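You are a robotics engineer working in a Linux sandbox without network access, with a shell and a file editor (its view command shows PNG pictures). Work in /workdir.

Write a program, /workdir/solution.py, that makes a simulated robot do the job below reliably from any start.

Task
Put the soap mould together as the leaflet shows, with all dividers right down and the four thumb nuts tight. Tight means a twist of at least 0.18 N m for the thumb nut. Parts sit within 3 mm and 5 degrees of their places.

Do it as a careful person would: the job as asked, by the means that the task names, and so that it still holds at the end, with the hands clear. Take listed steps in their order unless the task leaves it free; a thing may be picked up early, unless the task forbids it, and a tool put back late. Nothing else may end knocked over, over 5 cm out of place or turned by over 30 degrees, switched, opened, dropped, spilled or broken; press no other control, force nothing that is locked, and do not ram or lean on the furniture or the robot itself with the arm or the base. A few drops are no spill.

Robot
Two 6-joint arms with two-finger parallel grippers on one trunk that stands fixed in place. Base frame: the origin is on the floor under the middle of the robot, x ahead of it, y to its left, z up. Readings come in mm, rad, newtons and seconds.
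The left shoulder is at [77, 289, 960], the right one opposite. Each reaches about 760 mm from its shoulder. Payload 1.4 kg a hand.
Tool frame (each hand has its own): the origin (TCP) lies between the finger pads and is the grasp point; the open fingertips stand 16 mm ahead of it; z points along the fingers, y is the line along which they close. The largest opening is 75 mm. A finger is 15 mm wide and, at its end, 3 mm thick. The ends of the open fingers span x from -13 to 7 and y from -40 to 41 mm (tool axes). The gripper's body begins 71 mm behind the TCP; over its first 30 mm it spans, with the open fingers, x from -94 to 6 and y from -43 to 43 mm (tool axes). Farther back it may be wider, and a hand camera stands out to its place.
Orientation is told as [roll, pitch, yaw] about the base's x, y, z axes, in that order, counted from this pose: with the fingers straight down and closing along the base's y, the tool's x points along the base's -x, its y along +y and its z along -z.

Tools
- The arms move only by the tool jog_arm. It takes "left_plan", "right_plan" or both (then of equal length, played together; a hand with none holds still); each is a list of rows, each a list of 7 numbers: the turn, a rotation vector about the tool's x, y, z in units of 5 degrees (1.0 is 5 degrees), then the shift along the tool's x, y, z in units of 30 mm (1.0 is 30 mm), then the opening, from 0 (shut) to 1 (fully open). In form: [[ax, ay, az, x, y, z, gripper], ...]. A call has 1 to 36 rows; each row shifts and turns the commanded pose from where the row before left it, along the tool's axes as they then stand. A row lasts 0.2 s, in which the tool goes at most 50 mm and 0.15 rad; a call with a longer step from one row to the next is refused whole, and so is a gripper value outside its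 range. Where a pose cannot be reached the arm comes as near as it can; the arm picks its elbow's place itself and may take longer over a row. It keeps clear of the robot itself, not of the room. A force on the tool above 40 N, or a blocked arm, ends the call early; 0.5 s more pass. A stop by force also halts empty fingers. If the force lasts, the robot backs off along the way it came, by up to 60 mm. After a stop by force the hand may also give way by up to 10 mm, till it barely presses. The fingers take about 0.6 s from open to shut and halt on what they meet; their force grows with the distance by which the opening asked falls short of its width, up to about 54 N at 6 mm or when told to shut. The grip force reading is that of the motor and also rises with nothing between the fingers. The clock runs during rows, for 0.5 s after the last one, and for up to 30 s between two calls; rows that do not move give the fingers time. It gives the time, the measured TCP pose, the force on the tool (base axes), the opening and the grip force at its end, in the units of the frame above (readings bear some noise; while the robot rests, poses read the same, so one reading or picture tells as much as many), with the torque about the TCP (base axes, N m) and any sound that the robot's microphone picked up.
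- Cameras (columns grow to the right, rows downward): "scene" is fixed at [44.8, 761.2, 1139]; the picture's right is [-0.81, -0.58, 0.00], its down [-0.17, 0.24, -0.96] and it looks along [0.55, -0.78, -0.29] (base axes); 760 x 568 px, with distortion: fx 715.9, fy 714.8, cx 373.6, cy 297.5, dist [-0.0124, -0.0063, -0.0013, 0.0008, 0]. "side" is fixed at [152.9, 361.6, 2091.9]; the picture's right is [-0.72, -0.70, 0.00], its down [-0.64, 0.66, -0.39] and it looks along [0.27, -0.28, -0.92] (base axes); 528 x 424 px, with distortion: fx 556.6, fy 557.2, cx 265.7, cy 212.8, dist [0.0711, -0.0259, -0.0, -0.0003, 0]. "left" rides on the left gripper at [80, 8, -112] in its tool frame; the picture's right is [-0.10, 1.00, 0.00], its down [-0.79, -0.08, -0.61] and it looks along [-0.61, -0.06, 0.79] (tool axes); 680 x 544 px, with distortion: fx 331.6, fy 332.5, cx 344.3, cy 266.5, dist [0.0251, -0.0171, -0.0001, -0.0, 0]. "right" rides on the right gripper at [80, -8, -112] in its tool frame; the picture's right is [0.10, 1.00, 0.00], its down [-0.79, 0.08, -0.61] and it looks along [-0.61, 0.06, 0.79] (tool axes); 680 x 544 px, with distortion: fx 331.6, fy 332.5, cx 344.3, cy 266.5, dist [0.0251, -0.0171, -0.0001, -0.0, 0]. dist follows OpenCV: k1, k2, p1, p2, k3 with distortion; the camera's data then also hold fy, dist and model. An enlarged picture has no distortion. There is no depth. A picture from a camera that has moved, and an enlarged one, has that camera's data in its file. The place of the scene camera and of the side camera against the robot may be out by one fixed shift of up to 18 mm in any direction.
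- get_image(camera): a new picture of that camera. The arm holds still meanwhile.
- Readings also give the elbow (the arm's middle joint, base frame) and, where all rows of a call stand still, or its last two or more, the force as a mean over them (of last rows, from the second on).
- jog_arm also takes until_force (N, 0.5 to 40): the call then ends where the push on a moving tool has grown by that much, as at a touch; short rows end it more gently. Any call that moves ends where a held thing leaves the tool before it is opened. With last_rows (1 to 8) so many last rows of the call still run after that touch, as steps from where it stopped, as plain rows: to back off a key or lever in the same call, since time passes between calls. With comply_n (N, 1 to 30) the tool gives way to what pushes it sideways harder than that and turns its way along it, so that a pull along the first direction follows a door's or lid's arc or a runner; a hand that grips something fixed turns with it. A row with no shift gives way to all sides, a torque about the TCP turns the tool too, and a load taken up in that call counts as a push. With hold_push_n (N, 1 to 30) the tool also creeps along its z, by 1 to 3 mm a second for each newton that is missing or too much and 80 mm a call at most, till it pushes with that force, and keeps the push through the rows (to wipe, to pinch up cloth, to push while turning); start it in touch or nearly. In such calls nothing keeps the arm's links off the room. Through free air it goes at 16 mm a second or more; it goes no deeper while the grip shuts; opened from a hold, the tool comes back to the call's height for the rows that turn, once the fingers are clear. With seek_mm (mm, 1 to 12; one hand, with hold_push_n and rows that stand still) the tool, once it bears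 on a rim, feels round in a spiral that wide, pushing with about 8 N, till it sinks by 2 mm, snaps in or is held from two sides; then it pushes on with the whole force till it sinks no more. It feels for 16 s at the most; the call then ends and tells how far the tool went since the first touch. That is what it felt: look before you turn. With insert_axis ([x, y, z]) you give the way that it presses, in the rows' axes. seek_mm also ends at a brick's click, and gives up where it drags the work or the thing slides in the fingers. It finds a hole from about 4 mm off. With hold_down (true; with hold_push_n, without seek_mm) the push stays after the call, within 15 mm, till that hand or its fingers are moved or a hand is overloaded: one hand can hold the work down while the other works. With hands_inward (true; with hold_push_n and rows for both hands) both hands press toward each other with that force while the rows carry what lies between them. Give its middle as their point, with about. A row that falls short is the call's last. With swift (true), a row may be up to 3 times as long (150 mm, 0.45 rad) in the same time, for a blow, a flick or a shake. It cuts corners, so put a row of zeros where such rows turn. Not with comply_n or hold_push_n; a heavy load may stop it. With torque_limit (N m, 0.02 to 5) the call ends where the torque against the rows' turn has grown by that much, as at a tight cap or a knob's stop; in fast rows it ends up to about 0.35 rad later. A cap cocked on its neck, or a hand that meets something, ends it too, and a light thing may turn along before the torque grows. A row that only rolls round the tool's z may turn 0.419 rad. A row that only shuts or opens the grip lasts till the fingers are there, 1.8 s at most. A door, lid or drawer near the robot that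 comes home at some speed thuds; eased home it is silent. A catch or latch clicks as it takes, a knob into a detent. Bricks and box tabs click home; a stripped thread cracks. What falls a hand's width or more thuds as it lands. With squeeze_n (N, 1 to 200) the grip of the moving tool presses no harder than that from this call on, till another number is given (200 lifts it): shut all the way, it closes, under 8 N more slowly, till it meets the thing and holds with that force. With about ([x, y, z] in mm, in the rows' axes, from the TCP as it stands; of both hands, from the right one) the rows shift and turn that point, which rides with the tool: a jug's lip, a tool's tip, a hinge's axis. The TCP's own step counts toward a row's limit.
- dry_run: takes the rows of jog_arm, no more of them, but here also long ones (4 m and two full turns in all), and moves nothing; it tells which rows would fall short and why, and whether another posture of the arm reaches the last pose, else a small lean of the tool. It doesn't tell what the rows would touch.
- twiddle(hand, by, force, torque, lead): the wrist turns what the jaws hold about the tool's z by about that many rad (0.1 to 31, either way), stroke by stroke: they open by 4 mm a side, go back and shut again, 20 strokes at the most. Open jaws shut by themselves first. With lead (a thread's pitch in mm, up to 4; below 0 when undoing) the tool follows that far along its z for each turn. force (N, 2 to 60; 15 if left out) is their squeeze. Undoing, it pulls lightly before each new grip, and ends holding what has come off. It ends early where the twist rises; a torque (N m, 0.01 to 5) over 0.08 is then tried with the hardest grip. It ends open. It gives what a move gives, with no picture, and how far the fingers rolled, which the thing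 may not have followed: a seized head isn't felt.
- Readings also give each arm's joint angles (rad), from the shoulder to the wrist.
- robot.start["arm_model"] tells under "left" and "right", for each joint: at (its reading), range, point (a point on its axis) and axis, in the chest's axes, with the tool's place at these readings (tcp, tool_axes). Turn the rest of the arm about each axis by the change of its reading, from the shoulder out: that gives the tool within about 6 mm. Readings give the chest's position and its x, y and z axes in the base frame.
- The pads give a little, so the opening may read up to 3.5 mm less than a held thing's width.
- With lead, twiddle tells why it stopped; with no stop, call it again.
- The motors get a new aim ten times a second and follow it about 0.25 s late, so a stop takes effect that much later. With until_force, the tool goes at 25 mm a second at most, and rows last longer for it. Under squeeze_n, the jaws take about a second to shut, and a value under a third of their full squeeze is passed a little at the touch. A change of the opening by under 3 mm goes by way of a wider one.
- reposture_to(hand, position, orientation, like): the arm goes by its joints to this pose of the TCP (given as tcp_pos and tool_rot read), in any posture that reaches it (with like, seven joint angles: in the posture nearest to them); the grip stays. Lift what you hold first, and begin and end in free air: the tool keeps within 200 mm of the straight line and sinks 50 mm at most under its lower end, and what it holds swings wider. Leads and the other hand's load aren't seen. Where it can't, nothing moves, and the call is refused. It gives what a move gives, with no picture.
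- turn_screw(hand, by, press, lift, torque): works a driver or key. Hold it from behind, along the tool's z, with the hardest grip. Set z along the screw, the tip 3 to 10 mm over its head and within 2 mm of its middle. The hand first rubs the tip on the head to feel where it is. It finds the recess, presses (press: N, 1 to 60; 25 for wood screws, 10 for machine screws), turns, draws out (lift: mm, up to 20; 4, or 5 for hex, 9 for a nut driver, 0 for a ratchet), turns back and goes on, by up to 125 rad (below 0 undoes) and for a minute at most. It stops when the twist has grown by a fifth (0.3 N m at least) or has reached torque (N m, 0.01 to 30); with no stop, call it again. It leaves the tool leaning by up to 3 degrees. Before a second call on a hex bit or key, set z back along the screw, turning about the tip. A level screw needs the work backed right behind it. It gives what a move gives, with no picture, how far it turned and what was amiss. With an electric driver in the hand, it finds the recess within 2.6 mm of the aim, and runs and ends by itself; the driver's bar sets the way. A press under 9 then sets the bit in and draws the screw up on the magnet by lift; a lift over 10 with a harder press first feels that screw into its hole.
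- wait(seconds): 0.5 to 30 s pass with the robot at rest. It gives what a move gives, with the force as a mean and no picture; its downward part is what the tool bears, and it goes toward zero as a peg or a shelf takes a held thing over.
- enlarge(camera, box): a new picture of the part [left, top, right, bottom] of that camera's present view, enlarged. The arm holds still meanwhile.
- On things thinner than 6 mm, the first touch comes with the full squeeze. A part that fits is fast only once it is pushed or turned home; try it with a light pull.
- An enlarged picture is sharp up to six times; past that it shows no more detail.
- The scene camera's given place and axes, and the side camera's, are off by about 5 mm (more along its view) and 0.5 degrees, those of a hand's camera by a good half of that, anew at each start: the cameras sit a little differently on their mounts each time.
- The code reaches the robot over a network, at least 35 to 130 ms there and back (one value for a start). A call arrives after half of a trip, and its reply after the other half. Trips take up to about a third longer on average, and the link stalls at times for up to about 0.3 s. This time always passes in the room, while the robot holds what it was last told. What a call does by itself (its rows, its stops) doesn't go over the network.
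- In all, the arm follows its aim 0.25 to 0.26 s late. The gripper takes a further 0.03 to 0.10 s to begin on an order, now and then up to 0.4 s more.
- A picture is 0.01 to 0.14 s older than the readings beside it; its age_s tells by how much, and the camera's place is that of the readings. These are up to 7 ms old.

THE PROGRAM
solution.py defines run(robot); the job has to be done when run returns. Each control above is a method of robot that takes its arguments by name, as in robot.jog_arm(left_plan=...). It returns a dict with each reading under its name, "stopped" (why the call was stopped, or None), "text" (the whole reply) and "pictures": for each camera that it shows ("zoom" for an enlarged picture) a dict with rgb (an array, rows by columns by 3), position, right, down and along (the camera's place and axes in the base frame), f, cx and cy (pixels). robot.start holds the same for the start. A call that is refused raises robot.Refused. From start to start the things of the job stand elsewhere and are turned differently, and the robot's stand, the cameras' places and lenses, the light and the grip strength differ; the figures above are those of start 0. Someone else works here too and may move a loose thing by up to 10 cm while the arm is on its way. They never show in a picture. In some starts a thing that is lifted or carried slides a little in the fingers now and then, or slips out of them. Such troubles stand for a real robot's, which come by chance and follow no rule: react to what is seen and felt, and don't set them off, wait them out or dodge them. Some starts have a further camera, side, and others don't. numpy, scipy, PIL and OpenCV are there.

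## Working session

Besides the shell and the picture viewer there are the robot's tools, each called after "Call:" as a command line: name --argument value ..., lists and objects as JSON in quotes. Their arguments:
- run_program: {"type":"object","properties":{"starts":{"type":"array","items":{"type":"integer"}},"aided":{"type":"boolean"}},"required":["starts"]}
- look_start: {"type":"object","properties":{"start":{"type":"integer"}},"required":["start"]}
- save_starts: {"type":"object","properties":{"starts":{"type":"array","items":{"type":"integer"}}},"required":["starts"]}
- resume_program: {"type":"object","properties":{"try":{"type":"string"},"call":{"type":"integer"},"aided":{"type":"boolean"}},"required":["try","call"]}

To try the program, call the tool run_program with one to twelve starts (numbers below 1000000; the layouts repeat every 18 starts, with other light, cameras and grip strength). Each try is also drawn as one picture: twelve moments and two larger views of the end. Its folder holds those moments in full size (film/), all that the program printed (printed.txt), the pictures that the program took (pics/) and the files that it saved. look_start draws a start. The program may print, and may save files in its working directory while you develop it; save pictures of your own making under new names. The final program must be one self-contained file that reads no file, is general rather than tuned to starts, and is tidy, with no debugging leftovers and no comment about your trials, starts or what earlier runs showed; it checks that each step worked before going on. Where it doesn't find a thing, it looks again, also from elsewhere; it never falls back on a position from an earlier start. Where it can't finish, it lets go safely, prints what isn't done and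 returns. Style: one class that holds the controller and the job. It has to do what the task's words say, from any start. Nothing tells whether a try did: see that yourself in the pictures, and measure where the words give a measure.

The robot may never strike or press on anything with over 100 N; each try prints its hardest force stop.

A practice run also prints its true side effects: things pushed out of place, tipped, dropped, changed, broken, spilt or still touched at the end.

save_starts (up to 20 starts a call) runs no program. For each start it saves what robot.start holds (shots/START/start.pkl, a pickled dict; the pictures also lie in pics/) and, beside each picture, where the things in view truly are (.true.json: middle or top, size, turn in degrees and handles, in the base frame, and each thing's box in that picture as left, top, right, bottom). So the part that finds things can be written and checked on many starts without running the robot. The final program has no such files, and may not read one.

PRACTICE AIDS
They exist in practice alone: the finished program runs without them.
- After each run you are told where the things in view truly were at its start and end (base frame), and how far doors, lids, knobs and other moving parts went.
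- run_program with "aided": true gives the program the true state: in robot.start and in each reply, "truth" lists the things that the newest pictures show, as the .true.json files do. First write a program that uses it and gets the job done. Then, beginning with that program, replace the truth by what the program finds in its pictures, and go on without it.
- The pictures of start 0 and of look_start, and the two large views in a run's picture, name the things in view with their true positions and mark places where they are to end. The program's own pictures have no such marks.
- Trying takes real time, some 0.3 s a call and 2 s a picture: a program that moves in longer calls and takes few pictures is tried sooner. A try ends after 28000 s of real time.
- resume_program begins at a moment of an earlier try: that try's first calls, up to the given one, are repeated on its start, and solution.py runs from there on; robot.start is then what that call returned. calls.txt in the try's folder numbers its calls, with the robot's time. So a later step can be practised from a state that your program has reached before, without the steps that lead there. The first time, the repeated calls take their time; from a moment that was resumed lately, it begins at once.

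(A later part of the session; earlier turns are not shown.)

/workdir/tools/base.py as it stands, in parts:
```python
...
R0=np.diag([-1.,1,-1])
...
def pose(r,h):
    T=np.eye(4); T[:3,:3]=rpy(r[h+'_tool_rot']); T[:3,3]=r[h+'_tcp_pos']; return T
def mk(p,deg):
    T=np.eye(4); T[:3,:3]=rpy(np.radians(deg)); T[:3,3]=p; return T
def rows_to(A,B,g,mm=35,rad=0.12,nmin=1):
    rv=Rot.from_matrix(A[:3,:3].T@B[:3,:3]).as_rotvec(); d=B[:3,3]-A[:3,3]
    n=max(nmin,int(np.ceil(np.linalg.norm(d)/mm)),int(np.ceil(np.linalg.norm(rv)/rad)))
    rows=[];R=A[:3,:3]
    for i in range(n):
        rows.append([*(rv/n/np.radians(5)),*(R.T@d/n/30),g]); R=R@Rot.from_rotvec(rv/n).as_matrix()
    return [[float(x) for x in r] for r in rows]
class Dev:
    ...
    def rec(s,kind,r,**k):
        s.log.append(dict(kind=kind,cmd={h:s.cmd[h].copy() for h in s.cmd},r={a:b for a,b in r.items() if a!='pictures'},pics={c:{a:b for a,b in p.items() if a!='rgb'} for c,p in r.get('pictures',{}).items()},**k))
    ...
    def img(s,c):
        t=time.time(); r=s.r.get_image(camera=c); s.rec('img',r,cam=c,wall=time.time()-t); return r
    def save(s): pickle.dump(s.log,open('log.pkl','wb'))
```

Call:
run_program --starts '[0]' --aided true

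```text
start 0: the program ran to its end; ended at 73 s after 94 calls; force stops 0; side effects: none; picture: runs/003_start0/film.png
truly, at the start (base frame, mm): mould base middle [584.0, 27.0, 779.0], turned -89.0 degrees; mould end middle [721.0, -286.0, 765.0], turned -136.0 degrees; mould side middle [650.0, 323.0, 766.0], turned -89.0 degrees; short divider middle [451.0, 265.0, 774.0], turned -89.0 degrees; mould end middle [585.0, -238.0, 766.0], turned -78.0 degrees; mould side middle [590.0, 322.0, 766.0], turned -89.0 degrees; short divider middle [457.0, -215.0, 774.0], turned -89.0 degrees; long divider middle [530.0, 321.0, 774.0], turned -89.0 degrees; thumb nut middle [527.0, -179.0, 755.0], turned -89.0 degrees; thumb nut middle [501.0, -227.0, 755.0], turned -116.0 degrees; thumb nut middle [527.0, -391.0, 755.0], turned 137.0 degrees; thumb nut middle [576.0, -446.0, 748.0], turned -110.0 degrees; mould kit board middle [554.0, 26.0, 752.0], turned -89.0 degrees
truly, at the end (base frame, mm): mould base middle [584.0, 27.0, 779.0], turned -89.0 degrees; mould end middle [721.0, -286.0, 765.0], turned -136.0 degrees; mould side middle [650.0, 323.0, 766.0], turned -89.0 degrees; short divider middle [451.0, 265.0, 774.0], turned -89.0 degrees; mould end middle [585.0, -238.0, 766.0], turned -78.0 degrees; mould side middle [590.0, 322.0, 766.0], turned -89.0 degrees; short divider middle [457.0, -215.0, 774.0], turned -89.0 degrees; long divider middle [530.0, 321.0, 774.0], turned -89.0 degrees; thumb nut middle [527.0, -179.0, 755.0], turned -89.0 degrees; thumb nut middle [501.0, -227.0, 755.0], turned -116.0 degrees; thumb nut middle [527.0, -391.0, 755.0], turned 137.0 degrees; thumb nut middle [576.0, -446.0, 748.0], turned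 -110.0 degrees; mould kit board middle [554.0, 26.0, 752.0], turned -89.0 degrees; soap mould leaflet middle [817.0, 28.0, 873.0], turned -90.0 degrees
3.0], 'size': [420.0, 193.0, 265.0], 'yaw': -90.0, 'tilt': 0, 'foot_top_z': [740.0, 1005.0]}], 'pictures': {}}
{'stopped': None, 'text': 'right hand would fall short: row 6 (row 6: joint 6 at its end (1 is at the shoulder); short by 1.0 mm and 0.297 rad; no clear posture reaches the last pose from here)', 'right hand would fall short': 'row 6 (row 6: joint 6 at its end (1 is at the shoulder); short by 1.0 mm and 0.297 rad; no clear posture reaches the last pose from here)', 'truth': [{'name': 'mould base', 'centre': [584.0, 27.0, 779.0], 'size': [280.0, 200.0, 65.0], 'yaw': -89.0, 'tilt': 0, 'foot_top_z': [746.0, 811.0]}, {'name': 'mould end', 'centre': [721.0, -286.0, 765.0], 'size': [190.0, 22.0, 40.0], 'yaw': -136.0, 'tilt': 4, 'foot_top_z': [740.0, 790.0]}, {'name': 'mould side', 'centre': [650.0, 323.0, 766.0], 'size': [231.0, 12.0, 40.0], 'yaw': -89.0, 'tilt': 0, 'foot_top_z': [746.0, 786.0]}, {'name': 'short divider', 'centre': [451.0, 265.0, 774.0], 'size': [118.0, 5.0, 56.0], 'yaw': -89.0, 'tilt': 0, 'foot_top_z': [746.0, 802.0]}, {'name': 'mould end', 'centre': [585.0, -238.0, 766.0], 'size': [190.0, 22.0, 40.0], 'yaw': -78.0, 'tilt': 0, 'foot_top_z': [746.0, 786.0]}, {'name': 'mould side', 'centre': [590.0, 322.0, 766.0], 'size': [231.0, 12.0, 40.0], 'yaw': -89.0, 'tilt': 0, 'foot_top_z': [746.0, 786.0]}, {'name': 'short divider', 'centre': [457.0, -215.0, 774.0], 'size': [118.0, 5.0, 56.0], 'yaw': -89.0, 'tilt': 0, 'foot_top_z': [746.0, 802.0]}, {'name': 'long divider', 'centre': [530.0, 321.0, 774.0], 'size': [231.0, 5.0, 56.0], 'yaw': -89.0, 'tilt': 0, 'foot_top_z': [746.0, 802.0]}, {'name': 'thumb nut', 'centre':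 [527.0, -179.0, 755.0], 'size': [26.0, 25.0, 17.0], 'yaw': -89.0, 'tilt': 0, 'foot_top_z': [746.0, 763.0]}, {'name': 'thumb nut', 'centre': [501.0, -227.0, 755.0], 'size': [26.0, 25.0, 17.0], 'yaw': -116.0, 'tilt': 0, 'foot_top_z': [746.0, 763.0]}, {'name': 'thumb nut', 'centre': [527.0, -391.0, 755.0], 'size': [26.0, 25.0, 17.0], 'yaw': 137.0, 'tilt': 0, 'foot_top_z': [746.0, 763.0]}, {'name': 'thumb nut', 'centre': [576.0, -446.0, 748.0], 'size': [26.0, 25.0, 17.0], 'yaw': -110.0, 'tilt': 0, 'foot_top_z': [740.0, 757.0]}, {'name': 'mould kit board', 'centre': [554.0, 26.0, 752.0], 'size': [860.0, 280.0, 24.0], 'yaw': -89.0, 'tilt': 0, 'foot_top_z': [740.0, 764.0]}, {'name': 'soap mould leaflet', 'centre': [817.0, 28.0, 873.0], 'size': [420.0, 193.0, 265.0], 'yaw': -90.0, 'tilt': 0, 'foot_top_z': [740.0, 1005.0]}], 'pictures': {}}
```

```bash
cd /workdir; ls runs/003_start0 runs/003_start0/pics | head -40; cut -c1-700 runs/003_start0/printed.txt | head -150 | cut -c1-420 | sed 's/right cmd//; s/None//'
```

```text
runs/003_start0:
calls.txt
film
film.png
log.pkl
pics
printed.txt
solution.py

runs/003_start0/pics:
000_left.json
000_left.png
000_right.json
000_right.png
000_scene.json
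000_scene.png
000_side.json
000_side.png
007_right.json
007_right.png
008_zoom.json
008_zoom.png
009_zoom.json
009_zoom.png
/workdir/runs/003_start0 2
 [ 301.3 -142.4  963.5] err [0.2 0.  0. ] [0. 0. 0.] F [-0.2, 0.5, 0.5]  [] 1.02
time_s: 1.2
left_tcp_pos: [313.8, 107.6, 964.3]
left_tool_rot: [-0.014, 0.004, -0.014]
left_force: [-1.0, 0.8, 0.3]
left_mean force: [-0.06, -0.24, -0.36]
left_wrist_torque: [-0.04, -0.02, 0.01]
left_gripper_width: 75.1
left_grasp_force: 0.1
left_joint angles: [0.569, 0.314, 0.0, 1.522, 1.3, 1.557, 0.555]
left_elbow: [145.9, 245.1, 1211.1]
right_tcp_pos: [301.5, -142.4, 963.5]
right_tool_rot: [0.016, 0.002, 0.009]
right_force: [-0.2, 0.5, 0.5]
right_mean force: [-0.12, -0.04, -0.12]
right_wrist_torque: [0.01, -0.02, 0.0]
right_gripper_width: 75.1
right_grasp_force: 0.0
right_joint angles: [0.497, 0.201, 0.0, 1.67, 1.265, 1.555, 0.489]
right_elbow: [124.1, -264.8, 1219.0]
right joints allow a turn about the tool's z of: [1.571, -2.618]
chest position: [0.0, 0.1, 960.2]
chest axes: [[1.0, 0.0, 0.0], [0.0, 1.0, 0.0], [0.0, 0.0, 1.0]]
dict_keys(['stopped', 'text', 'time_s', 'left_tcp_pos', 'left_tool_rot', 'left_force', 'left_mean force', 'left_wrist_torque', 'left_gripper_width', 'left_grasp_force', 'left_joint angles', 'left_elbow', 'right_tcp_pos', 'right_tool_rot', 'right_force', 'right_mean force', 'right_wrist_torque', 'right_gripper_width', 'right_grasp_force', 'right_joint angles', 'right_elbow', "right joints allow a turn about the tool's
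 [ 301.3 -142.4  963.5] err [0.2 0.  0. ] [0. 0. 0.] F [-0.1, 0.5, 0.6]  [] 0.91
 [ 420. -100.  900.] err [1.7 5.6 0.7] [ 1.31 -0.98 -0.39] F [-8.7, -3.7, -2.7]  [] 1.73
 [ 420. -100.  900.] err [-1.3  4.2  1.8] [ 0.92 -0.29 -0.4 ] F [-10.3, -4.1, -1.8]  [] 0.92
 [ 420. -100.  900.] err [-1.1  4.1  1.8] [ 0.92 -0.29 -0.4 ] F [-9.7, -3.9, -2.9]  [] 1.62
taken
dict_keys(['stopped', 'text', 'taken', 'truth', 'pictures'])
2.288875102996826 {'right': {'position': array([ 338.7, -104.9, 1012.9]), 'right': array([-0.0913,  0.9956,  0.0168]), 'down': array([0.7843, 0.0615, 0.6173]), 'along': array([ 0.6136,  0.0695, -0.7865]), 'f': 331.6, 'cx': 344.3, 'cy': 266.5, 'fy': 332.5, 'dist': array([ 0.0251, -0.0171, -0.0001, -0.    ,  0.    ]), 'model': 'radial', 'age_s': 0.033}}
0.99 times; it has an f, cx and cy of its own
1.4305286407470703 {'zoom': {'position': array([ 338.7, -104.9, 1012.9]), 'right': array([-0.0913,  0.9956,  0.0168]), 'down': array([0.7843, 0.0615, 0.6173]), 'along': array([ 0.6136,  0.0695, -0.7865]), 'f': 328.4, 'cx': 344.6, 'cy': 266.6, 'age_s': 0.047}} (545, 680, 3)
2.01 times; it has an f, cx and cy of its own
1.2641632556915283 {'zoom': {'position': array([ 338.7, -104.9, 1012.9]), 'right': array([-0.0913,  0.9956,  0.0168]), 'down': array([0.7843, 0.0615, 0.6174]), 'along': array([ 0.6136,  0.0695, -0.7865]), 'f': 666.6, 'cx': 348.5, 'cy': 275.5, 'age_s': 0.027}} (545, 680, 3)
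 [ 421.5 -100.   900. ] err [-1.9  4.4  3.3] [ 1.03 -0.52 -0.4 ] F [-10.8, -4.9, -2.7]  [] 0.77
 [ 423. -100.  900.] err [-2.   4.8  3.6] [ 1.09 -0.58 -0.28] F [-11.9, -3.8, -2.3]  [] 0.82
 [ 424.5 -100.   900. ] err [-2.   3.9  4.2] [ 1.09 -0.58 -0.28] F [-12.1, -4.8, -2.7]  [] 0.67
 [ 426. -100.  900.] err [-1.3  4.9  4.6] [ 1.09 -0.69 -0.28] F [-12.0, -3.9, -4.0]  [] 0.65
 [ 427.5 -100.   900. ] err [-2.5  4.6  5.4] [ 1.09 -0.58 -0.28] F [-11.2, -4.4, -2.7]  [] 0.71
 [ 429. -100.  900.] err [-2.1  4.3  5.7] [ 1.09 -0.58 -0.28] F [-11.3, -4.4, -1.9]  [] 0.76
 [ 430.5 -100.   900. ] err [-1.3  5.4  4.9] [ 1.09 -0.69 -0.28] F [-11.7, -5.0, -3.2]  [] 0.81
 [ 432. -100.  900.] err [-2.8  5.3  5.9] [ 1.09 -0.69 -0.28] F [-12.2, -4.1, -2.1]  [] 1.7
 [ 430.5 -100.   900. ] err [-1.2  5.3  6. ] [ 1.09 -0.69 -0.28] F [-9.1, -2.2, -1.7]  [] 0.62
 [ 429. -100.  900.] err [0.6 5.4 6.1] [ 1.09 -0.69 -0.28] F [-2.6, 0.4, 0.8]  [] 0.53
 [ 427.5 -100.   900. ] err [2.2 5.6 6.1] [ 1.2  -0.81 -0.28] F [2.5, 2.0, 2.3]  [] 0.57
 [ 426. -100.  900.] err [0.9 4.1 3.3] [ 0.8  -0.12 -0.29] F [4.4, 3.4, 2.6]  [] 0.58
 [ 424.5 -100.   900. ] err [-0.7  2.9  0.3] [ 0.52  0.57 -0.29] F [6.4, 4.0, 2.7]  [] 0.63
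 [ 423. -100.  900.] err [-1.1  2.4 -1.5] [ 0.29  1.03 -0.29] F [7.5, 3.9, 2.7]  [] 0.78
 [ 421.5 -100.   900. ] err [-1.9  1.5 -4.4] [ 0.    1.49 -0.23] F [9.0, 4.7, 2.4]  [] 1.62
 [ 420. -100.  900.] err [-2.6  0.8 -7.5] [-0.23  2.01 -0.17] F [10.4, 5.7, 1.7]  [] 0.88
 [420.  -98.5 900. ] err [-3.3 -0.1 -8.3] [-0.23  2.01 -0.05] F [11.4, 5.7, 2.1]  [] 0.65
 [420. -97. 900.] err [-3.7 -1.4 -8.4] [-0.28  2.06 -0.11] F [2.9, 1.6, 0.2]  [] 0.8
 [420.  -95.5 900. ] err [-3.9 -2.5 -8.2] [-0.28  2.06 -0.11] F [1.7, 0.5, -2.0]  [] 0.77
 [420. -94. 900.] err [-4.  -3.9 -8.2] [-0.28  2.06 -0.11] F [-0.7, -0.4, -2.2]  [] 0.71
 [420.  -92.5 900. ] err [-4.7 -4.7 -8.2] [-0.35  2.12  0.12] F [-3.5, -1.9, -2.8]  [] 0.81
 [420. -91. 900.] err [-4.8 -5.4 -8.3] [-0.35  2.12  0.18] F [-2.9, -1.9, -2.5]  [] 1.65
 [420.  -89.5 900. ] err [-3.5 -4.9 -6.4] [-0.12  1.6   0.29] F [-5.1, -3.0, -2.7]  [] 0.85
 [420. -88. 900.] err [-3.  -3.9 -4.9] [0.11 1.32 0.29] F [-5.8, -4.8, -2.7]  [] 0.76
 [420.  -89.5 900. ] err [-1.8 -1.8 -4.2] [0.17 1.09 0.28] F [-1.8, -2.0, -1.5]  [] 0.79
 [420. -91. 900.] err [-1.6 -0.6 -4.1] [0.23 1.03 0.28] F [-0.9, -0.7, -1.2]  [] 0.69
 [420.  -92.5 900. ] err [-1.4  0.9 -4. ] [0.28 1.03 0.23] F [2.7, 2.2, 0.4]  [] 0.87
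 [420. -94. 900.] err [-1.1  1.6 -3.7] [0.29 1.03 0.11] F [3.7, 2.0, 0.5]  [] 0.82
 [420.  -95.5 900. ] err [-0.5  2.4 -3.9] [0.29 1.03 0.11] F [6.3, 3.3, 2.1]  [] 1.72
 [420. -97. 900.] err [-0.3  3.6 -3.9] [ 0.29  1.03 -0.  ] F [8.0, 4.6, 0.4]  [] 0.77
 [420.  -98.5 900. ] err [-1.3  4.  -5. ] [ 0.11  1.2  -0.  ] F [8.0, 5.2, 2.1]  [] 0.8
 [ 420. -100.  900.] err [-3.   4.6 -6.8] [-0.11  1.6   0.  ] F [9.1, 6.2, 1.4]  [] 0.68
 [ 420.  -100.   901.5] err [-3.   4.1 -8.2] [-0.11  1.72 -0.11] F [8.1, 4.5, 0.0]  [] 0.69
 [ 420. -100.  903.] err [-3.1  4.1 -9.3] [-0.11  1.72 -0.11] F [8.3, 5.3, 0.8]  [] 0.8
 [ 420.  -100.   904.5] err [ -3.4   3.7 -10.8] [-0.11  1.78 -0.11] F [2.3, 3.2, -1.9]  [] 0.87
 [ 420. -100.  906.] err [ -3.4   3.6 -12.1] [-0.11  1.78 -0.11] F [2.4, 2.4, -1.0]  [] 1.84
 [ 420.  -100.   907.5] err [ -3.5   3.5 -13.4] [-0.11  1.78 -0.11] F [1.8, 1.6, -2.3]  [] 0.81
 [ 420. -100.  909.] err [ -4.1   3.1 -14.8] [-0.23  1.89 -0.11] F [-2.1, -1.0, -3.6]  [] 0.94
 [ 420.  -100.   910.5] err [ -4.7   2.6 -15.6] [-0.28  2.06 -0.11] F [-1.9, -1.0, -3.5]  [] 0.88
 [ 420. -100.  912.] err [ -4.6   2.8 -15.7] [-0.29  2.01 -0.05] F [-2.1, 0.1, -3.7]  [] 0.7
 [ 420.  -100.   910.5] err [ -4.6   2.8 -13.8] [-0.29  2.01 -0.05] F [-1.8, 0.7, -3.3]  [] 0.85
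 [ 420. -100.  909.] err [ -4.4   2.7 -12.3] [-0.23  1.89 -0.11] F [-1.4, 0.4, -3.0]  [] 0.82
 [ 420.  -100.   907.5] err [ -4.2   2.7 -10.7] [-0.23  1.89 -0.11] F [-0.1, 0.4, -3.0]  [] 1.74
 [ 420. -100.  906.] err [-4.1  2.7 -9.2] [-0.23  1.89 -0.11] F [0.5, 0.6, -1.8]  [] 0.86
 [ 420.  -100.   904.5] err [-3.8  2.8 -7.7] [-0.23  1.78 -0.11] F [2.1, 1.2, -1.4]  [] 0.85
 [ 420. -100.  903.] err [-3.5  3.  -6.3] [-0.17  1.66 -0.23] F [5.2, 4.0, 0.3]  [] 0.92
 [ 420.  -100.   901.5] err [-3.2  3.2 -4.9] [-0.11  1.66 -0.23] F [7.1, 4.5, 1.7]  [] 0.8
 [ 420. -100.  900.] err [-2.9  3.1 -5. ] [-0.11  1.66 -0.23] F [8.1, 6.1, 2.1]  [] 0.84
 [ 420. -100.  900.] err [ -5.    2.4 -11.2] [-1.17  2.01 -0.15] F [10.8, 6.0, 0.9]  [] 0.69
 [ 420. -100.  900.] err [ -3.    0.3 -10.8] [-1.76  1.61 -0.49] F [10.6, 6.5, 1.4]  [] 1.7
 [ 420. -100.  900.] err [ -4.2  -0.6 -11.2] [-1.68  1.72 -0.26] F [9.3, 4.7, 1.3]  [] 0.84
 [ 420. -100.  900.] err [ -3.5  -0.8 -11.7] [-1.99  1.49 -0.15] F [10.0, 6.5, 0.3]  [] 0.61
 [ 420. -100.  900.] err [ -2.4  -0.1 -11.1] [-2.01  1.73 -0.37] F [9.8, 5.8, -0.2]  [] 0.77
 [ 420. -100.  900.] err [ -2.4   0.2 -11.6] [-1.99  1.49 -0.26] F [10.4, 5.4, 0.0]  [] 0.64
 [ 420. -100.  900.] err [ -2.2   0.4 -11.6] [-0.99  1.38 -0.16] F [9.4, 4.3, 1.4]  [] 0.76
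 [ 420. -100.  900.] err [ -3.6   0.6 -11.5] [-0.22  1.6  -0.11] F [-2.3, -0.5, -2.0]  [] 0.7
 [ 420. -100.  900.] err [ -3.    0.5 -11.3] [ 0.38  1.32 -0.12] F [-3.1, -2.2, -3.6]  [] 1.59
 [ 420. -100.  900.] err [-2.1 -0.7 -8.8] [ 0.69  0.97 -0.01] F [-3.1, -2.1, -4.1]  [] 0.74
 [ 420. -100.  900.] err [-0.5 -1.6 -4.4] [1.   0.52 0.11] F [-6.0, -4.1, -2.6]  [] 0.66
 [ 420. -100.  900.] err [ 0.6 -1.6  1. ] [ 1.09 -0.17  0.52] F [-6.9, -5.6, -2.9]  [] 0.73
 [ 420. -100.  900.] err [ 1.8 -1.3  5.7] [ 0.98 -1.23  0.17] F [-8.6, -4.6, -1.1]  [] 0.6
 [ 420. -100.  900.] err [ 1.  -1.5  4. ] [ 0.58 -1.31  0.27] F [-11.2, -5.5, -2.6]  [] 0.71
 [ 420. -100.  900.] err [ 2.3 -0.9  3.5] [ 0.29 -1.51  0.28] F [-9.9, -6.0, -2.5]  [] 0.66
 [ 420. -100.  900.] err [ 2.  -1.4  3.1] [-0.11 -1.59  0.24] F [-11.0, -5.2, -2.5]  [] 1.55
 [ 420. -100.  900.] err [ 1.3 -1.7  4.1] [-0.17 -1.68  0.13] F [-11.9, -6.4, -3.3]  [] 0.89
 [ 420. -100.  900.] err [3.4 0.  3.2] [-0.23 -1.87  0.13] F [-11.5, -6.6, -2.5]  [] 0.76
 [ 420. -100.  900.] err [ 1.  -0.8  1.2] [-0.57 -0.3   0.16] F [5.1, 1.7, 2.4]  [] 0.74
 [ 420. -100.  900.] err [-2.4 -1.8 -7.3] [-1.03  1.5   0.2 ] F [8.9, 4.0, 1.3]  [] 0.7
 [ 420. -100.  900.] err [ -3.3  -1.7 -12.4] [-1.09  2.61  0.31] F [11.3, 5.8, 0.8]  [] 0.77
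 [ 420. -100.  900.] err [-3.3 -1.8 -9.9] [-0.69  2.41  0.21] F [10.3, 5.6, 0.4]  [] 0.77
 [ 420. -100.  900.] err [ -3.2  -1.3 -10.6] [-0.41  2.44  0.3 ] F [11.3, 4.1, 1.0]  [] 1.59
 [ 420. -100.  900.] err [ -2.5  -2.  -10.6] [-0.29  2.58  0.18] F [11.1, 4.6, 0.6]  [] 0.78
 [ 420. -100.  900.] err [ -1.8  -1.6 -11.2] [-0.26  2.4  -0.71] F [9.8, 3.8, 0.0]  [] 0.62
 [ 420. -100.  900.] err [ -1.9  -1.6 -11.2] [-0.28  2.4  -1.48] F [9.3, 3.8, -0.1]  [] 0.58
 [ 420. -100.  900.] err [ -2.1  -2.4 -11.1] [-0.27  2.4  -1.28] F [6.9, 2.1, -1.0]  [] 0.61
 [ 420. -100.  900.] err [ -2.5  -2.6 -11. ] [-0.36  2.39 -1.53] F [4.4, 1.7, -0.6]  [] 0.77
 [ 420. -100.  900.] err [ -2.9  -2.6 -10.9] [-0.41  2.38 -1.39] F [3.2, 1.5, -0.8]  [] 0.6
 [ 420. -100.  900.] err [ -3.1  -3.2 -11. ] [-0.33  2.39 -1.47] F [4.4, 1.4, -1.1]  [] 1.52
 [ 420. -100.  900.] err [ -3.   -3.  -10.9] [-0.31  2.39 -0.47] F [6.3, 1.0, -1.0]  [] 0.66
 [ 420. -100.  900.] err [ -2.8  -2.9 -10.8] [-0.28  2.28  0.41] F [8.7, 2.8, -0.5]  [] 0.76
 [ 420. -100.  900.] err [ -2.7  -2.2 -10.7] [-0.25  2.28  0.61] F [9.1, 3.3, -0.3]  [] 0.73
 [ 420. -100.  900.] err [ -3.   -1.7 -10.8] [-0.21  2.29  0.7 ] F [12.0, 5.0, 0.4]  [] 0.71
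 [ 420. -100.  900.] err [ -2.8  -1.2 -10.6] [-0.17  2.17  0.78] F [11.4, 5.5, 0.9]  [] 0.75
 [ 420. -100.  900.] err [ -3.4  -1.1 -10.9] [-0.13  2.06  0.98] F [9.7, 4.4, 0.5]  [] 0.7
{'stopped': , 'text': 'right hand would fall short: row 1, 2, 3, 4 (row 1: joint 4 at its end (1 is at the shoulder); short by 33.0 mm and 0.0 rad; no clear posture reaches the last pose from here)', 'right hand would fall short': 'row 1, 2, 3, 4 (row 1: joint 4 at its end (1 is at the shoulder); short by 33.0 mm and 0.0 rad; no clear posture reaches the last pose from here)', 'truth': [{'name': 'mould base', 'ce
{'stopped': , 'text': 'right hand would fall short: row 6 (row 6: joint 6 at its end (1 is at the shoulder); short by 1.0 mm and 0.297 rad; no clear posture reaches the last pose from here)', 'right hand would fall short': 'row 6 (row 6: joint 6 at its end (1 is at the shoulder); short by 1.0 mm and 0.297 rad; no clear posture reaches the last pose from here)', 'truth': [{'name': 'mould base', 'centre': [584.0, 2
```

```bash
cd /workdir; cat > tools/kin.py <<'E'
import numpy as np
from scipy.spatial.transform import Rotation as Rot
J=[0,1,3,4,5,6]
class Kin:
    def __init__(s,start,h):
        m=start['arm_model'][h]
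        C=np.array(start['chest axes']).T; c=np.array(start['chest position'])
        s.q0=np.array(m['at'])[J]; s.rng=np.array(m['range'])[J]
        s.p=np.array(m['point'])[J]@C.T+c; a=np.array(m['axis'])[J]@C.T; s.a=a/np.linalg.norm(a,axis=1)[:,None]
        s.T0=np.eye(4); s.T0[:3,:3]=Rot.from_matrix(C@np.array(m['tool_axes']).T).as_matrix(); s.T0[:3,3]=C@np.array(m['tcp'])+c
    def fk(s,q,jac=False):
        R=np.eye(3);t=np.zeros(3);A=[];P=[]
        Rs=Rot.from_rotvec(s.a*(q-s.q0)[:,None]).as_matrix()
        for i in range(6):
            A.append(R@s.a[i]);P.append(R@s.p[i]+t)
            t=t+R@(s.p[i]-Rs[i]@s.p[i]);R=R@Rs[i]
        T=np.eye(4);T[:3,:3]=R@s.T0[:3,:3];T[:3,3]=R@s.T0[:3,3]+t
        if not jac: return T
        A=np.array(A);P=np.array(P)
        return T,np.vstack([np.cross(A,T[:3,3]-P).T,A.T]),P
    def ik(s,T,q,it=30):
        q=np.array(q,float)
        for _ in range(it):
            X,Jm,_p=s.fk(q,True)
            e=np.r_[T[:3,3]-X[:3,3],Rot.from_matrix(T[:3,:3]@X[:3,:3].T).as_rotvec()]
            d=np.linalg.solve(Jm,e); d*=min(1,.3/max(abs(d).max(),1e-9)); q+=d
            if abs(d).max()<1e-7:break
        return q
E
cat > /tmp/a.py <<'E'
import sys; sys.path.insert(0,'tools')
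from base import *; from kin import *
np.set_printoptions(linewidth=200,suppress=True)
st=pickle.load(open('shots/0/start.pkl','rb')); K=Kin(st,'right')
L=pickle.load(open('runs/003_start0/log.pkl','rb'))
for e in L[::1]:
    if e['kind']!='jog':continue
    r=e['r'];q=np.array(r['right_joint angles'])[J]
    qc=K.ik(e['cmd']['right'],q); qr=K.ik(pose(r,'right'),q)
    T,Jm,_=K.fk(q,True)
    tau=Jm.T@np.r_[np.array(r['right_force'])/1000,r['right_wrist_torque']]
    print(((qr-q)*1e3).round(0).astype(int),'qc',(qc*1e3).round(0).astype(int),'q-qc',((qr-qc)*1e3).round(0).astype(int),tau.round(2))
E
python3 /tmp/a.py | awk 'NR<=5|| NR%2==0'
```

```text
[ 1  2 -2  0  1 -1] qc [ 498  202 1669 1265 1556  489] q-qc [ 0  1 -1  0  0  0] [ 0.15 -0.16 -0.15 -0.02 -0.1   0.02]
[ 1  2 -2  0  1 -1] qc [ 498  202 1669 1265 1556  489] q-qc [ 0  1 -1  0  0  0] [ 0.14 -0.14 -0.15  0.   -0.08  0.02]
[ 0  2 -2  1 -1  0] qc [ 460  745 1122 1275 1571  459] q-qc [  4 -11  14 -28 -13  11] [ 0.39  1.55  2.93  2.11 -0.12 -0.11]
[ 0  0  1 -1  0  0] qc [ 460  745 1122 1275 1571  459] q-qc [  5 -11  12 -12 -12  12] [ 0.56  1.29  3.13  2.53 -0.18 -0.11]
[ 0  1  1 -1  0  0] qc [ 460  745 1122 1275 1571  459] q-qc [  4 -11  11 -11 -12  11] [ 0.49  1.66  3.2   2.33 -0.14 -0.09]
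[ 1 -1  3 -3  0  2] qc [ 458  751 1111 1280 1571  458] q-qc [  6 -19  19 -15 -12  13] [ 0.36  1.66  3.5   2.68 -0.08 -0.14]
[ 1  0 -2  0 -1 -1] qc [ 455  765 1087 1289 1571  455] q-qc [  5 -23  21 -16 -13  10] [ 0.62  1.73  3.77  2.96 -0.16 -0.12]
[ 0 -1  2  0 -1  0] qc [ 452  779 1064 1299 1571  452] q-qc [  6 -24  18 -12 -13  11] [ 0.61  1.63  3.45  2.69 -0.14 -0.13]
[ 0  1  0 -1  0 -2] qc [ 449  793 1039 1310 1571  449] q-qc [  7 -19  12 -12 -12  12] [ 0.49  1.88  3.69  2.84 -0.1  -0.16]
[ 0 -1  2 -2  0 -2] qc [ 449  793 1039 1310 1571  449] q-qc [  7 -19   7  -7 -12  12] [ 0.99  1.09  2.5   2.05 -0.35 -0.04]
[-1 -2  5 -4 -1 -2] qc [ 452  779 1064 1299 1571  452] q-qc [  4  -5 -17   0 -13   9] [ 0.2  -1.1  -1.26 -0.68 -0.19  0.11]
[ 0 -1  5 -4 -1 -2] qc [ 455  765 1087 1289 1571  455] q-qc [  1   9 -15  11 -13   6] [ 0.09 -1.45 -2.37 -1.63 -0.22  0.25]
[-1  0  1 -2  0 -1] qc [ 458  751 1111 1280 1571  458] q-qc [  0  24 -19  18 -12   4] [-0.13 -1.49 -2.96 -2.21 -0.13  0.21]
[ 0  0  1 -1  0 -1] qc [ 463  748 1116 1277 1571  462] q-qc [ -1  27  -8  13 -12  -1] [-0.22 -1.59 -3.61 -2.85 -0.14  0.21]
[0 1 0 0 0 1] qc [ 468  755 1105 1282 1571  468] q-qc [ -6  21   4  10 -12  -4] [-0.13  0.68 -0.02 -0.49  0.03 -0.02]
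[ 0  1  0  0  1 -1] qc [ 474  761 1093 1287 1571  474] q-qc [ -8  14  15   7 -11 -11] [ 0.09  1.36  1.6   0.82  0.03 -0.13]
[ 2  0  0 -1  1 -1] qc [ 480  768 1081 1292 1571  480] q-qc [-10   7  19   0 -11 -15] [ 0.07  1.44  2.06  1.28  0.05 -0.22]
[ 0  2 -2  1  1  1] qc [ 480  768 1081 1292 1571  480] q-qc [ -5   8   6   2 -11 -10] [-0.25  0.71  0.9   0.49  0.17 -0.18]
[ 0  1 -1  0 -1  0] qc [ 474  761 1093 1287 1571  474] q-qc [ -1  14  -5   5 -13  -5] [ 0.27 -0.4  -0.97 -0.82 -0.17  0.06]
[ 0  1 -2  0 -1 -1] qc [ 468  755 1105 1282 1571  468] q-qc [  1  21 -18  10 -13  -1] [-0.15 -1.27 -2.22 -1.6  -0.14  0.17]
[ 0 -1  1 -2  1 -1] qc [ 463  748 1116 1277 1571  462] q-qc [  5  26 -21  13 -11   5] [ 0.19 -1.41 -2.81 -2.14 -0.28  0.26]
[ 0  3 -2  1  0  0] qc [ 460  744 1117 1281 1571  459] q-qc [  7  31 -16  12 -12   8] [-0.09 -0.58 -2.33 -2.18 -0.15  0.24]
[ 0  1  0  1  0 -1] qc [ 460  744 1106 1292 1571  459] q-qc [  6  30  -3   2 -12   8] [ 0.62  0.47 -0.54 -0.96 -0.31  0.19]
[-1  0  0 -1  0 -1] qc [ 460  743 1095 1304 1571  459] q-qc [  6  30   8  -9 -12   8] [ 0.16  0.64 -0.22 -0.76 -0.1   0.11]
[-1  1  1  0  0 -2] qc [ 460  743 1083 1315 1571  459] q-qc [  5  29  18 -13 -12   7] [-0.02  1.43  1.19  0.28  0.02  0.  ]
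[-1  1  1  1  1 -2] qc [ 460  743 1083 1315 1571  459] q-qc [  6  29  12  -7 -11   7] [ 0.58  1.3   0.94  0.09 -0.25  0.07]
[ 1 -1  3 -1  1 -2] qc [ 460  743 1095 1304 1571  459] q-qc [  5  27   2   2 -11   7] [ 0.15  1.14  0.57 -0.19 -0.08  0.03]
[ 1 -1  3 -2  1 -1] qc [ 460  744 1106 1292 1571  459] q-qc [  5  26  -9  12 -10   7] [-0.03  0.43 -0.29 -0.61 -0.01  0.08]
[ 1 -1  3 -3  0  0] qc [ 460  744 1117 1281 1571  459] q-qc [  5  26 -20  21 -11   9] [ 0.12 -1.11 -2.38 -1.84 -0.22  0.25]
[ 0  0  2 -1  1 -1] qc [ 454  736 1137 1261 1555  454] q-qc [10 35 -9 14  3 13] [-0.12 -1.15 -3.32 -2.82 -0.07  0.33]
[ 0  0  1  0 -1 -2] qc [ 442  719 1167 1233 1524  443] q-qc [ 7 30 -2 11 13 12] [-0.25 -1.19 -2.97 -2.38  0.03  0.28]
[ 1  1 -1  1  0 -1] qc [ 430  703 1196 1206 1492  432] q-qc [  9  41 -21  21  19  15] [ 0.04 -0.64 -2.88 -2.62 -0.05  0.34]
[ 0  0  1 -1  1 -1] qc [ 430  703 1196 1206 1492  432] q-qc [ 5 29  1 -1  6  7] [-0.42 -1.24 -3.03 -2.38  0.05  0.27]
[ 0  1  0 -2  2  1] qc [ 442  719 1167 1233 1524  443] q-qc [ -2  14  26 -22 -16   0] [-0.17  1.53  1.64  0.63  0.13 -0.1 ]
[-1  2 -2  1 -1  0] qc [ 454  736 1137 1261 1555  454] q-qc [-10  -3  24 -21 -20 -12] [-0.21  1.37  2.32  1.52  0.19 -0.26]
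[ 0  1 -1  0  0  0] qc [ 457  764 1093 1301 1563  457] q-qc [ -6 -28  21 -20  -6  -9] [ 0.15  0.87  2.58  2.21  0.05 -0.31]
[0 1 0 0 0 0] qc [ 451  803 1032 1354 1548  451] q-qc [ -1 -24  22 -24   7  -6] [-0.19  1.56  3.26  2.57  0.27 -0.27]
[ 0  1  0  0  1 -1] qc [ 446  844  968 1409 1533  444] q-qc [  1 -31  31 -25  15   0] [ 0.03  1.96  3.78  2.95  0.29 -0.26]
[-1 -1  3 -2  0 -1] qc [ 446  844  968 1409 1533  444] q-qc [  2   3 -11   8  11   0] [-0.36 -1.17 -1.63 -1.03  0.11  0.04]
[ 1  1 -1  0  0 -1] qc [ 451  803 1032 1354 1548  451] q-qc [ -1  46 -22  25  -2  -6] [-0.18 -1.12 -3.18 -2.82 -0.11  0.26]
[-1  1  0  0 -1  0] qc [ 457  764 1093 1301 1563  457] q-qc [ -3  37 -13  17 -12  -9] [-0.72 -1.13 -3.15 -2.69  0.1   0.11]
[-1  1 -2  1 -1 -1] qc [ 461  746 1119 1276 1571  444] q-qc [ -8  38 -14  15 -15   4] [-0.65 -0.68 -2.63 -2.42  0.08  0.23]
[ 0  0 -1 -1 -1  0] qc [ 464  750 1114 1278 1571  412] q-qc [-10  34  -7  12 -15  12] [-0.67 -0.05 -1.57 -1.68  0.16  0.14]
[ 1  0 -1  0  1  1] qc [ 467  752 1109 1280 1571  380] q-qc [ -9  31  -3  12 -12  15] [-0.18  0.12 -0.69 -0.82 -0.04  0.15]
[ 0  1  0 -1  0  0] qc [ 467  752 1109 1280 1571  380] q-qc [ -9  31  -2  11 -14  -1] [-0.9  -0.02 -1.35 -1.48  0.25  0.04]
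[-1  0  0 -2  0  1] qc [ 464  750 1114 1278 1571  412] q-qc [ -6  33  -6  11 -14 -17] [-0.55 -0.54 -2.39 -2.28  0.08  0.05]
[ 1  1 -1  0  0  0] qc [ 461  746 1119 1276 1571  444] q-qc [ -4  32  -6   9 -14 -17] [-0.22 -1.15 -3.36 -2.88 -0.11  0.14]
```

```bash
cd /workdir; cat > /tmp/a.py <<'E'
import sys; sys.path.insert(0,'tools')
from base import *; from kin import *
np.set_printoptions(linewidth=200,suppress=True,precision=4)
for s in (0,3,8):
  st=pickle.load(open(f'shots/{s}/start.pkl','rb'))
  for h in ('left','right'):
    K=Kin(st,h)
    T,Jm,P=K.fk(np.array([0,0,np.pi/2,np.pi/2,np.pi/2,0]),True)
    print(s,h,st[h+'_tcp_pos'],st['chest position']); 
    if s<4: print(T[:3].round(4)); print(np.c_[P,Jm[3:].T].round(3))
E
python3 /tmp/a.py; python3 - <<'E'
import pickle
for s in range(18):
    st=pickle.load(open(f'/workdir/shots/{s}/start.pkl','rb'))
    print(s,st['left_tcp_pos'],st['left_tool_rot'],st['right_tcp_pos'],st['right_tool_rot'],st['chest position'],st['left_gripper_width'],[(c,p['rgb'].shape[:2],p['f']) for c,p in st['pictures'].items()])
E
```

```text
0 left [313.8, 107.6, 964.3] [0.0, 0.1, 960.2]
[[  -1.        0.0002    0.0001  281.0636]
 [   0.0002    1.        0.      300.1013]
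 [  -0.0001    0.       -1.     1043.9094]]
[[  60.06   300.088  919.3      0.       0.      -1.   ]
 [  80.032  300.037  960.2      0.       1.       0.   ]
 [  80.015  300.029 1224.247    0.       1.      -0.   ]
 [ 325.046  300.064 1284.256    0.       1.       0.   ]
 [ 364.575  300.046 1210.262    1.      -0.       0.   ]
 [ 325.058  300.057 1174.952   -0.      -0.       1.   ]]
0 right [301.3, -142.4, 963.5] [0.0, 0.1, 960.2]
[[  -1.        0.0001   -0.      280.9436]
 [   0.0001    1.        0.0001 -299.9431]
 [   0.        0.0001   -1.     1043.9008]]
[[  59.94  -299.912  919.3      0.       0.       1.   ]
 [  79.988 -299.891  960.2      0.       1.       0.   ]
 [  79.969 -299.926 1224.233    0.       1.      -0.   ]
 [ 324.896 -299.93  1284.199    0.       1.      -0.   ]
 [ 364.431 -299.928 1210.17    -1.       0.      -0.   ]
 [ 325.    -299.929 1174.893   -0.       0.      -1.   ]]
3 left [267.2, 456.3, 992.1] [-0.1, -0.0, 959.9]
[[  -1.        0.0002   -0.0002  280.9771]
 [   0.0002    1.       -0.0001  299.9755]
 [   0.0002   -0.0001   -1.     1043.5417]]
[[  59.96   299.988  919.       0.       0.      -1.   ]
 [  79.994  299.954  959.9      0.       1.       0.   ]
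 [  79.968  299.953 1223.888    0.       1.       0.   ]
 [ 324.987  299.911 1283.88     0.       1.       0.   ]
 [ 364.512  299.939 1209.873    1.      -0.      -0.   ]
 [ 324.967  299.991 1174.58     0.       0.       1.   ]]
3 right [311.7, -113.3, 963.5] [-0.1, -0.0, 959.9]
[[  -1.        0.0002    0.      280.8625]
 [   0.0002    1.       -0.     -300.0666]
 [  -0.       -0.       -1.     1043.5926]]
[[  59.84  -300.012  919.       0.       0.       1.   ]
 [  79.789 -299.993  959.9      0.       1.       0.   ]
 [  79.798 -299.978 1223.864    0.       1.      -0.   ]
 [ 324.784 -300.02  1283.874    0.       1.      -0.   ]
 [ 364.313 -300.013 1209.95    -1.       0.       0.   ]
 [ 324.844 -300.009 1174.571    0.      -0.      -1.   ]]
8 left [250.7, 478.3, 1019.0] [0.2, 0.0, 960.0]
8 right [263.3, -60.4, 965.0] [0.2, 0.0, 960.0]
0 [313.8, 107.6, 964.3] [-0.014, 0.004, -0.014] [301.3, -142.4, 963.5] [0.016, 0.002, 0.009] [0.0, 0.1, 960.2] 75.1 [('scene', (568, 760), 715.9), ('right', (544, 680), 331.6), ('left', (544, 680), 331.6), ('side', (424, 528), 556.6)]
1 [301.3, 142.0, 1016.5] [-0.012, 0.005, -0.007] [319.6, -86.6, 964.7] [0.014, 0.007, 0.016] [-0.0, -0.0, 960.1] 75.0 [('scene', (568, 760), 766.9), ('right', (544, 680), 331.6), ('left', (544, 680), 331.6), ('side', (424, 528), 482.7)]
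2 [264.1, 57.4, 1004.2] [-0.016, 0.005, -0.013] [325.6, -221.9, 988.3] [0.014, 0.0, 0.01] [-0.2, 0.0, 959.9] 74.9 [('scene', (568, 760), 773.9), ('right', (544, 680), 331.6), ('left', (544, 680), 331.6), ('side', (424, 528), 474.3)]
3 [267.2, 456.3, 992.1] [-0.002, -0.002, 0.012] [311.7, -113.3, 963.5] [0.012, 0.004, 0.014] [-0.1, -0.0, 959.9] 75.1 [('scene', (568, 760), 683.8), ('right', (544, 680), 331.6), ('left', (544, 680), 331.6), ('side', (424, 528), 553.3)]
4 [262.3, 66.1, 987.2] [-0.015, 0.002, -0.018] [343.1, -193.7, 963.6] [0.014, 0.0, 0.007] [0.0, -0.0, 960.2] 75.1 [('scene', (568, 760), 775.4), ('right', (544, 680), 331.6), ('left', (544, 680), 331.6), ('side', (424, 528), 345.2)]
5 [254.7, 92.6, 1023.2] [-0.016, 0.005, -0.014] [303.4, -134.3, 964.5] [0.014, 0.003, 0.012] [0.2, -0.0, 959.9] 75.0 [('scene', (568, 760), 773.7), ('right', (544, 680), 331.6), ('left', (544, 680), 331.6), ('side', (424, 528), 479.2)]
6 [308.6, 124.2, 963.7] [-0.002, 0.0, -0.018] [316.5, -105.4, 963.0] [-0.005, -0.005, 0.016] [-0.0, 0.1, 960.0] 75.1 [('scene', (568, 760), 663.6), ('right', (544, 680), 331.6), ('left', (544, 680), 331.6), ('side', (424, 528), 394.6)]
7 [263.9, 60.9, 965.8] [0.021, 0.005, -0.012] [218.1, -509.6, 996.0] [-0.014, -0.004, -0.016] [-0.0, -0.0, 960.1] 75.1 [('scene', (568, 760), 775.4), ('right', (544, 680), 331.6), ('left', (544, 680), 331.6), ('side', (424, 528), 403.5)]
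8 [250.7, 478.3, 1019.0] [0.012, -0.005, 0.014] [263.3, -60.4, 965.0] [0.012, 0.008, 0.012] [0.2, 0.0, 960.0] 75.0 [('scene', (568, 760), 775.4), ('right', (544, 680), 331.6), ('left', (544, 680), 331.6), ('side', (424, 528), 556.6)]
9 [299.8, 147.8, 1015.1] [-0.01, 0.003, -0.009] [302.4, -137.3, 962.7] [0.012, 0.005, 0.012] [0.1, -0.0, 960.0] 75.0 [('scene', (568, 760), 696.7), ('right', (544, 680), 331.6), ('left', (544, 680), 331.6), ('side', (424, 528), 500.9)]
10 [337.4, 206.6, 963.8] [0.003, -0.005, -0.014] [315.8, -107.3, 964.3] [0.0, -0.007, 0.017] [0.2, -0.0, 960.0] 75.1 [('scene', (568, 760), 704.6), ('right', (544, 680), 331.6), ('left', (544, 680), 331.6), ('side', (424, 528), 476.2)]
11 [266.0, 67.6, 964.7] [0.004, -0.011, -0.011] [367.4, -242.6, 963.7] [0.005, 0.0, 0.005] [0.1, -0.1, 960.0] 74.9 [('scene', (568, 760), 747.5), ('right', (544, 680), 331.6), ('left', (544, 680), 331.6), ('side', (424, 528), 369.2)]
12 [259.2, 78.8, 1005.4] [-0.014, 0.004, -0.018] [338.7, -199.6, 963.8] [0.014, 0.003, 0.009] [0.2, -0.0, 959.9] 75.0 [('scene', (568, 760), 652.0), ('right', (544, 680), 331.6), ('left', (544, 680), 331.6), ('side', (424, 528), 358.2)]
13 [316.8, 108.3, 963.5] [0.005, -0.009, -0.012] [244.7, -478.9, 960.6] [0.002, 0.018, -0.012] [-0.2, -0.1, 960.0] 75.0 [('scene', (568, 760), 775.4), ('right', (544, 680), 331.6), ('left', (544, 680), 331.6), ('side', (424, 528), 455.3)]
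14 [248.3, 477.0, 1015.0] [0.009, 0.003, 0.012] [261.1, -74.2, 996.8] [0.005, -0.002, 0.021] [-0.1, 0.0, 960.1] 75.0 [('scene', (568, 760), 775.4), ('right', (544, 680), 331.6), ('left', (544, 680), 331.6), ('side', (424, 528), 463.4)]
15 [253.1, 478.3, 960.7] [-0.004, 0.011, 0.014] [312.9, -110.1, 963.2] [0.014, 0.004, 0.014] [-0.0, -0.1, 960.1] 75.1 [('scene', (568, 760), 717.4), ('right', (544, 680), 331.6), ('left', (544, 680), 331.6), ('side', (424, 528), 459.6)]
16 [305.2, 135.5, 963.9] [-0.005, -0.004, -0.012] [260.2, -74.1, 1003.2] [0.012, 0.003, 0.018] [0.1, -0.2, 959.8] 75.0 [('scene', (568, 760), 725.4), ('right', (544, 680), 331.6), ('left', (544, 680), 331.6), ('side', (424, 528), 440.0)]
17 [281.7, 178.0, 1016.6] [-0.015, 0.005, -0.007] [316.3, -98.4, 963.7] [0.01, 0.007, 0.012] [0.1, 0.1, 960.0] 74.9 [('scene', (568, 760), 775.4), ('right', (544, 680), 331.6), ('left', (544, 680), 331.6), ('side', (424, 528), 384.8)]
```

```bash
cd /workdir; cat >> tools/base.py <<'E'
SG={'left':1,'right':-1}
J=[0,1,3,4,5,6]
LO=np.array([-2.58,-1.535,.035,-1.535,.035,-2.059]);HI=np.array([3.0,2.059,3.05,1.535,3.106,2.059])
def Rx(a): c,s=np.cos(a),np.sin(a); return np.array([[1,0,0],[0,c,-s],[0,s,c]])
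def Ry(a): c,s=np.cos(a),np.sin(a); return np.array([[c,0,s],[0,1,0],[-s,0,c]])
def Rz(a): c,s=np.cos(a),np.sin(a); return np.array([[c,-s,0],[s,c,0],[0,0,1]])
def fk(h,q):
    s=SG[h];p=q[1]+q[2]+q[3]-np.pi;A=Rz(-s*q[0])
    T=np.eye(4);T[:3,:3]=A@Ry(p)@Rx(s*(q[4]-np.pi/2))@Rz(s*q[5])@R0
    T[:3,3]=[60,300*s,960]+A@([20,0,0]+Ry(q[1])@[0,0,264]+Ry(q[1]+q[2]-np.pi/2)@[245,0,60]+Ry(p)@[0,0,-74])+T[:3,:3]@[44,0,166.3]
    return T
def ik(h,T,reach=510):
    s=SG[h];W=T[:3,3]-T[:3,:3]@[44,0,166.3]-[60,300*s,960];a=np.arctan2(W[1],W[0])
    p,b,c=Rot.from_matrix(Rz(-a)@T[:3,:3]@R0).as_euler('YXZ')
    x=np.hypot(W[0],W[1])-20+74*np.sin(p);z=W[2]+74*np.cos(p);d=np.hypot(x,z);L=np.hypot(245,60)
    if d>reach or d<60: return None
    e=np.arccos((d*d-264**2-L*L)/(2*264*L))
    q2=np.arctan2(x,z)-np.arctan2(L*np.sin(e),264+L*np.cos(e));q3=e+np.arctan2(60,245)
    q=np.array([-s*a,q2,q3,p+np.pi-q2-q3,s*b+np.pi/2,s*c])
    return q if np.all(q>LO) and np.all(q<HI) else None
def goq(d,h,q,g=None,**k):
    "joint-space path"
    if g is not None: d.g[h]=g
    q0=ik(h,d.cmd[h],516); n=1
    while True:
        Ts=[fk(h,q0+(q-q0)*(i+1)/n) for i in range(n)]; rows=[];A=d.cmd[h]
        for B in Ts: rows+=rows_to(A,B,d.g[h],45,.14);A=B
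        if len(rows)==n:break
        n+=1
    rows+=[[0,0,0,0,0,0,d.g[h]]]*k.pop('still',0)
    for i in range(0,len(rows),36): r=d.r.jog_arm(**{h+'_plan':rows[i:i+36]},**k)
    d.cmd[h]=Ts[-1]; d.last=r; d.rec('jog',r,hand=h,qc=q)
    if r['stopped']: print('STOP',r['stopped'])
    return r
E
cat tools/base.py > solution.py; cat >> solution.py <<'E'
def run(robot):
    t0=time.time(); print('t0',t0)
    d=Dev(robot); rng=np.random.default_rng(1)
    base=[t for t in robot.start['truth'] if t['name']=='mould base'][0]['centre']; base=np.array([base[0],base[1],761.])
    for h in SG: goq(d,h,ik(h,mk([250,480*SG[h],1000],[0,0,0])))
    d.img('scene')
    for h in ('right','left'):
        qs=[]
        while len(qs)<14:
            T=mk([rng.uniform(330,600),rng.uniform(-100,330)*SG[h],rng.uniform(865,960)],[0,0,0])
            T[:3,:3]=Rz(rng.uniform(-2.2,2.2))@Ry(rng.uniform(-.6,.2))@Rx(rng.uniform(-.4,.4))@R0
            q=ik(h,T,500)
            if q is None or (q<LO+.06).any() or (q>HI-.06).any(): continue
            c=T[:3,:3].T@(base-T[:3,3])-[80,0,-112]
            z=c@[-.61,0,.79];u=c[1]/z;v=c@[-.79,0,-.61]/z
            if z>0 and abs(u)<.6 and -.65<v<-.05 and T[0,3]<base[0]+20: qs.append(q)
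        qs.sort(key=lambda q:q[5])
        for i,q in enumerate(qs):
            goq(d,h,q,g=[1,0,.35,.16][i%4],still=2); d.img(h)
        if h=='right':
            q=ik(h,mk([480,-100,880],[0,-20,0])); goq(d,h,q)
            sg=np.array([1,1,-1,1,1,1])
            for s in (1,-1):
                for i in range(26): q=q+s*sg*np.array([1.5,3,3,3,2,2])*1e-3; goq(d,h,q)
        goq(d,h,ik(h,mk([250,480*SG[h],1000],[0,0,0])),g=1)
    d.save(); print('t1',time.time(),time.time()-t0)
E
python3 - <<'E'
import sys; sys.path.insert(0,'tools')
from base import *
for s in (0,3,7):
  st=pickle.load(open(f'shots/{s}/start.pkl','rb'))
  for h in SG:
    q=np.array(st['arm_model'][h]['at'])[J]; print(fk(h,q)[:3,3].round(1),st[h+'_tcp_pos'],(ik(h,pose(st,h))-q).round(4))
E
```

```text
[313.9 107.5 964.3] [313.8, 107.6, 964.3] [-0.0005  0.0004 -0.0003  0.0009 -0.0006 -0.0008]
[ 301.2 -142.5  963.4] [301.3, -142.4, 963.5] [-0.0001  0.0005 -0.001   0.0006 -0.0006  0.0001]
[267.2 456.2 992.1] [267.2, 456.3, 992.1] [-0.0006 -0.0002 -0.     -0.0002 -0.0005 -0.0005]
[ 311.7 -113.2  963.6] [311.7, -113.3, 963.5] [-0.0002 -0.      0.0005 -0.0001  0.0002  0.0005]
[263.8  61.  965.7] [263.9, 60.9, 965.8] [ 0.0002  0.0009 -0.0014  0.001   0.0002  0.0007]
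[ 218.2 -509.4  995.9] [218.1, -509.6, 996.0] [-0.0005 -0.0004  0.0001 -0.0005  0.0003  0.0003]
```

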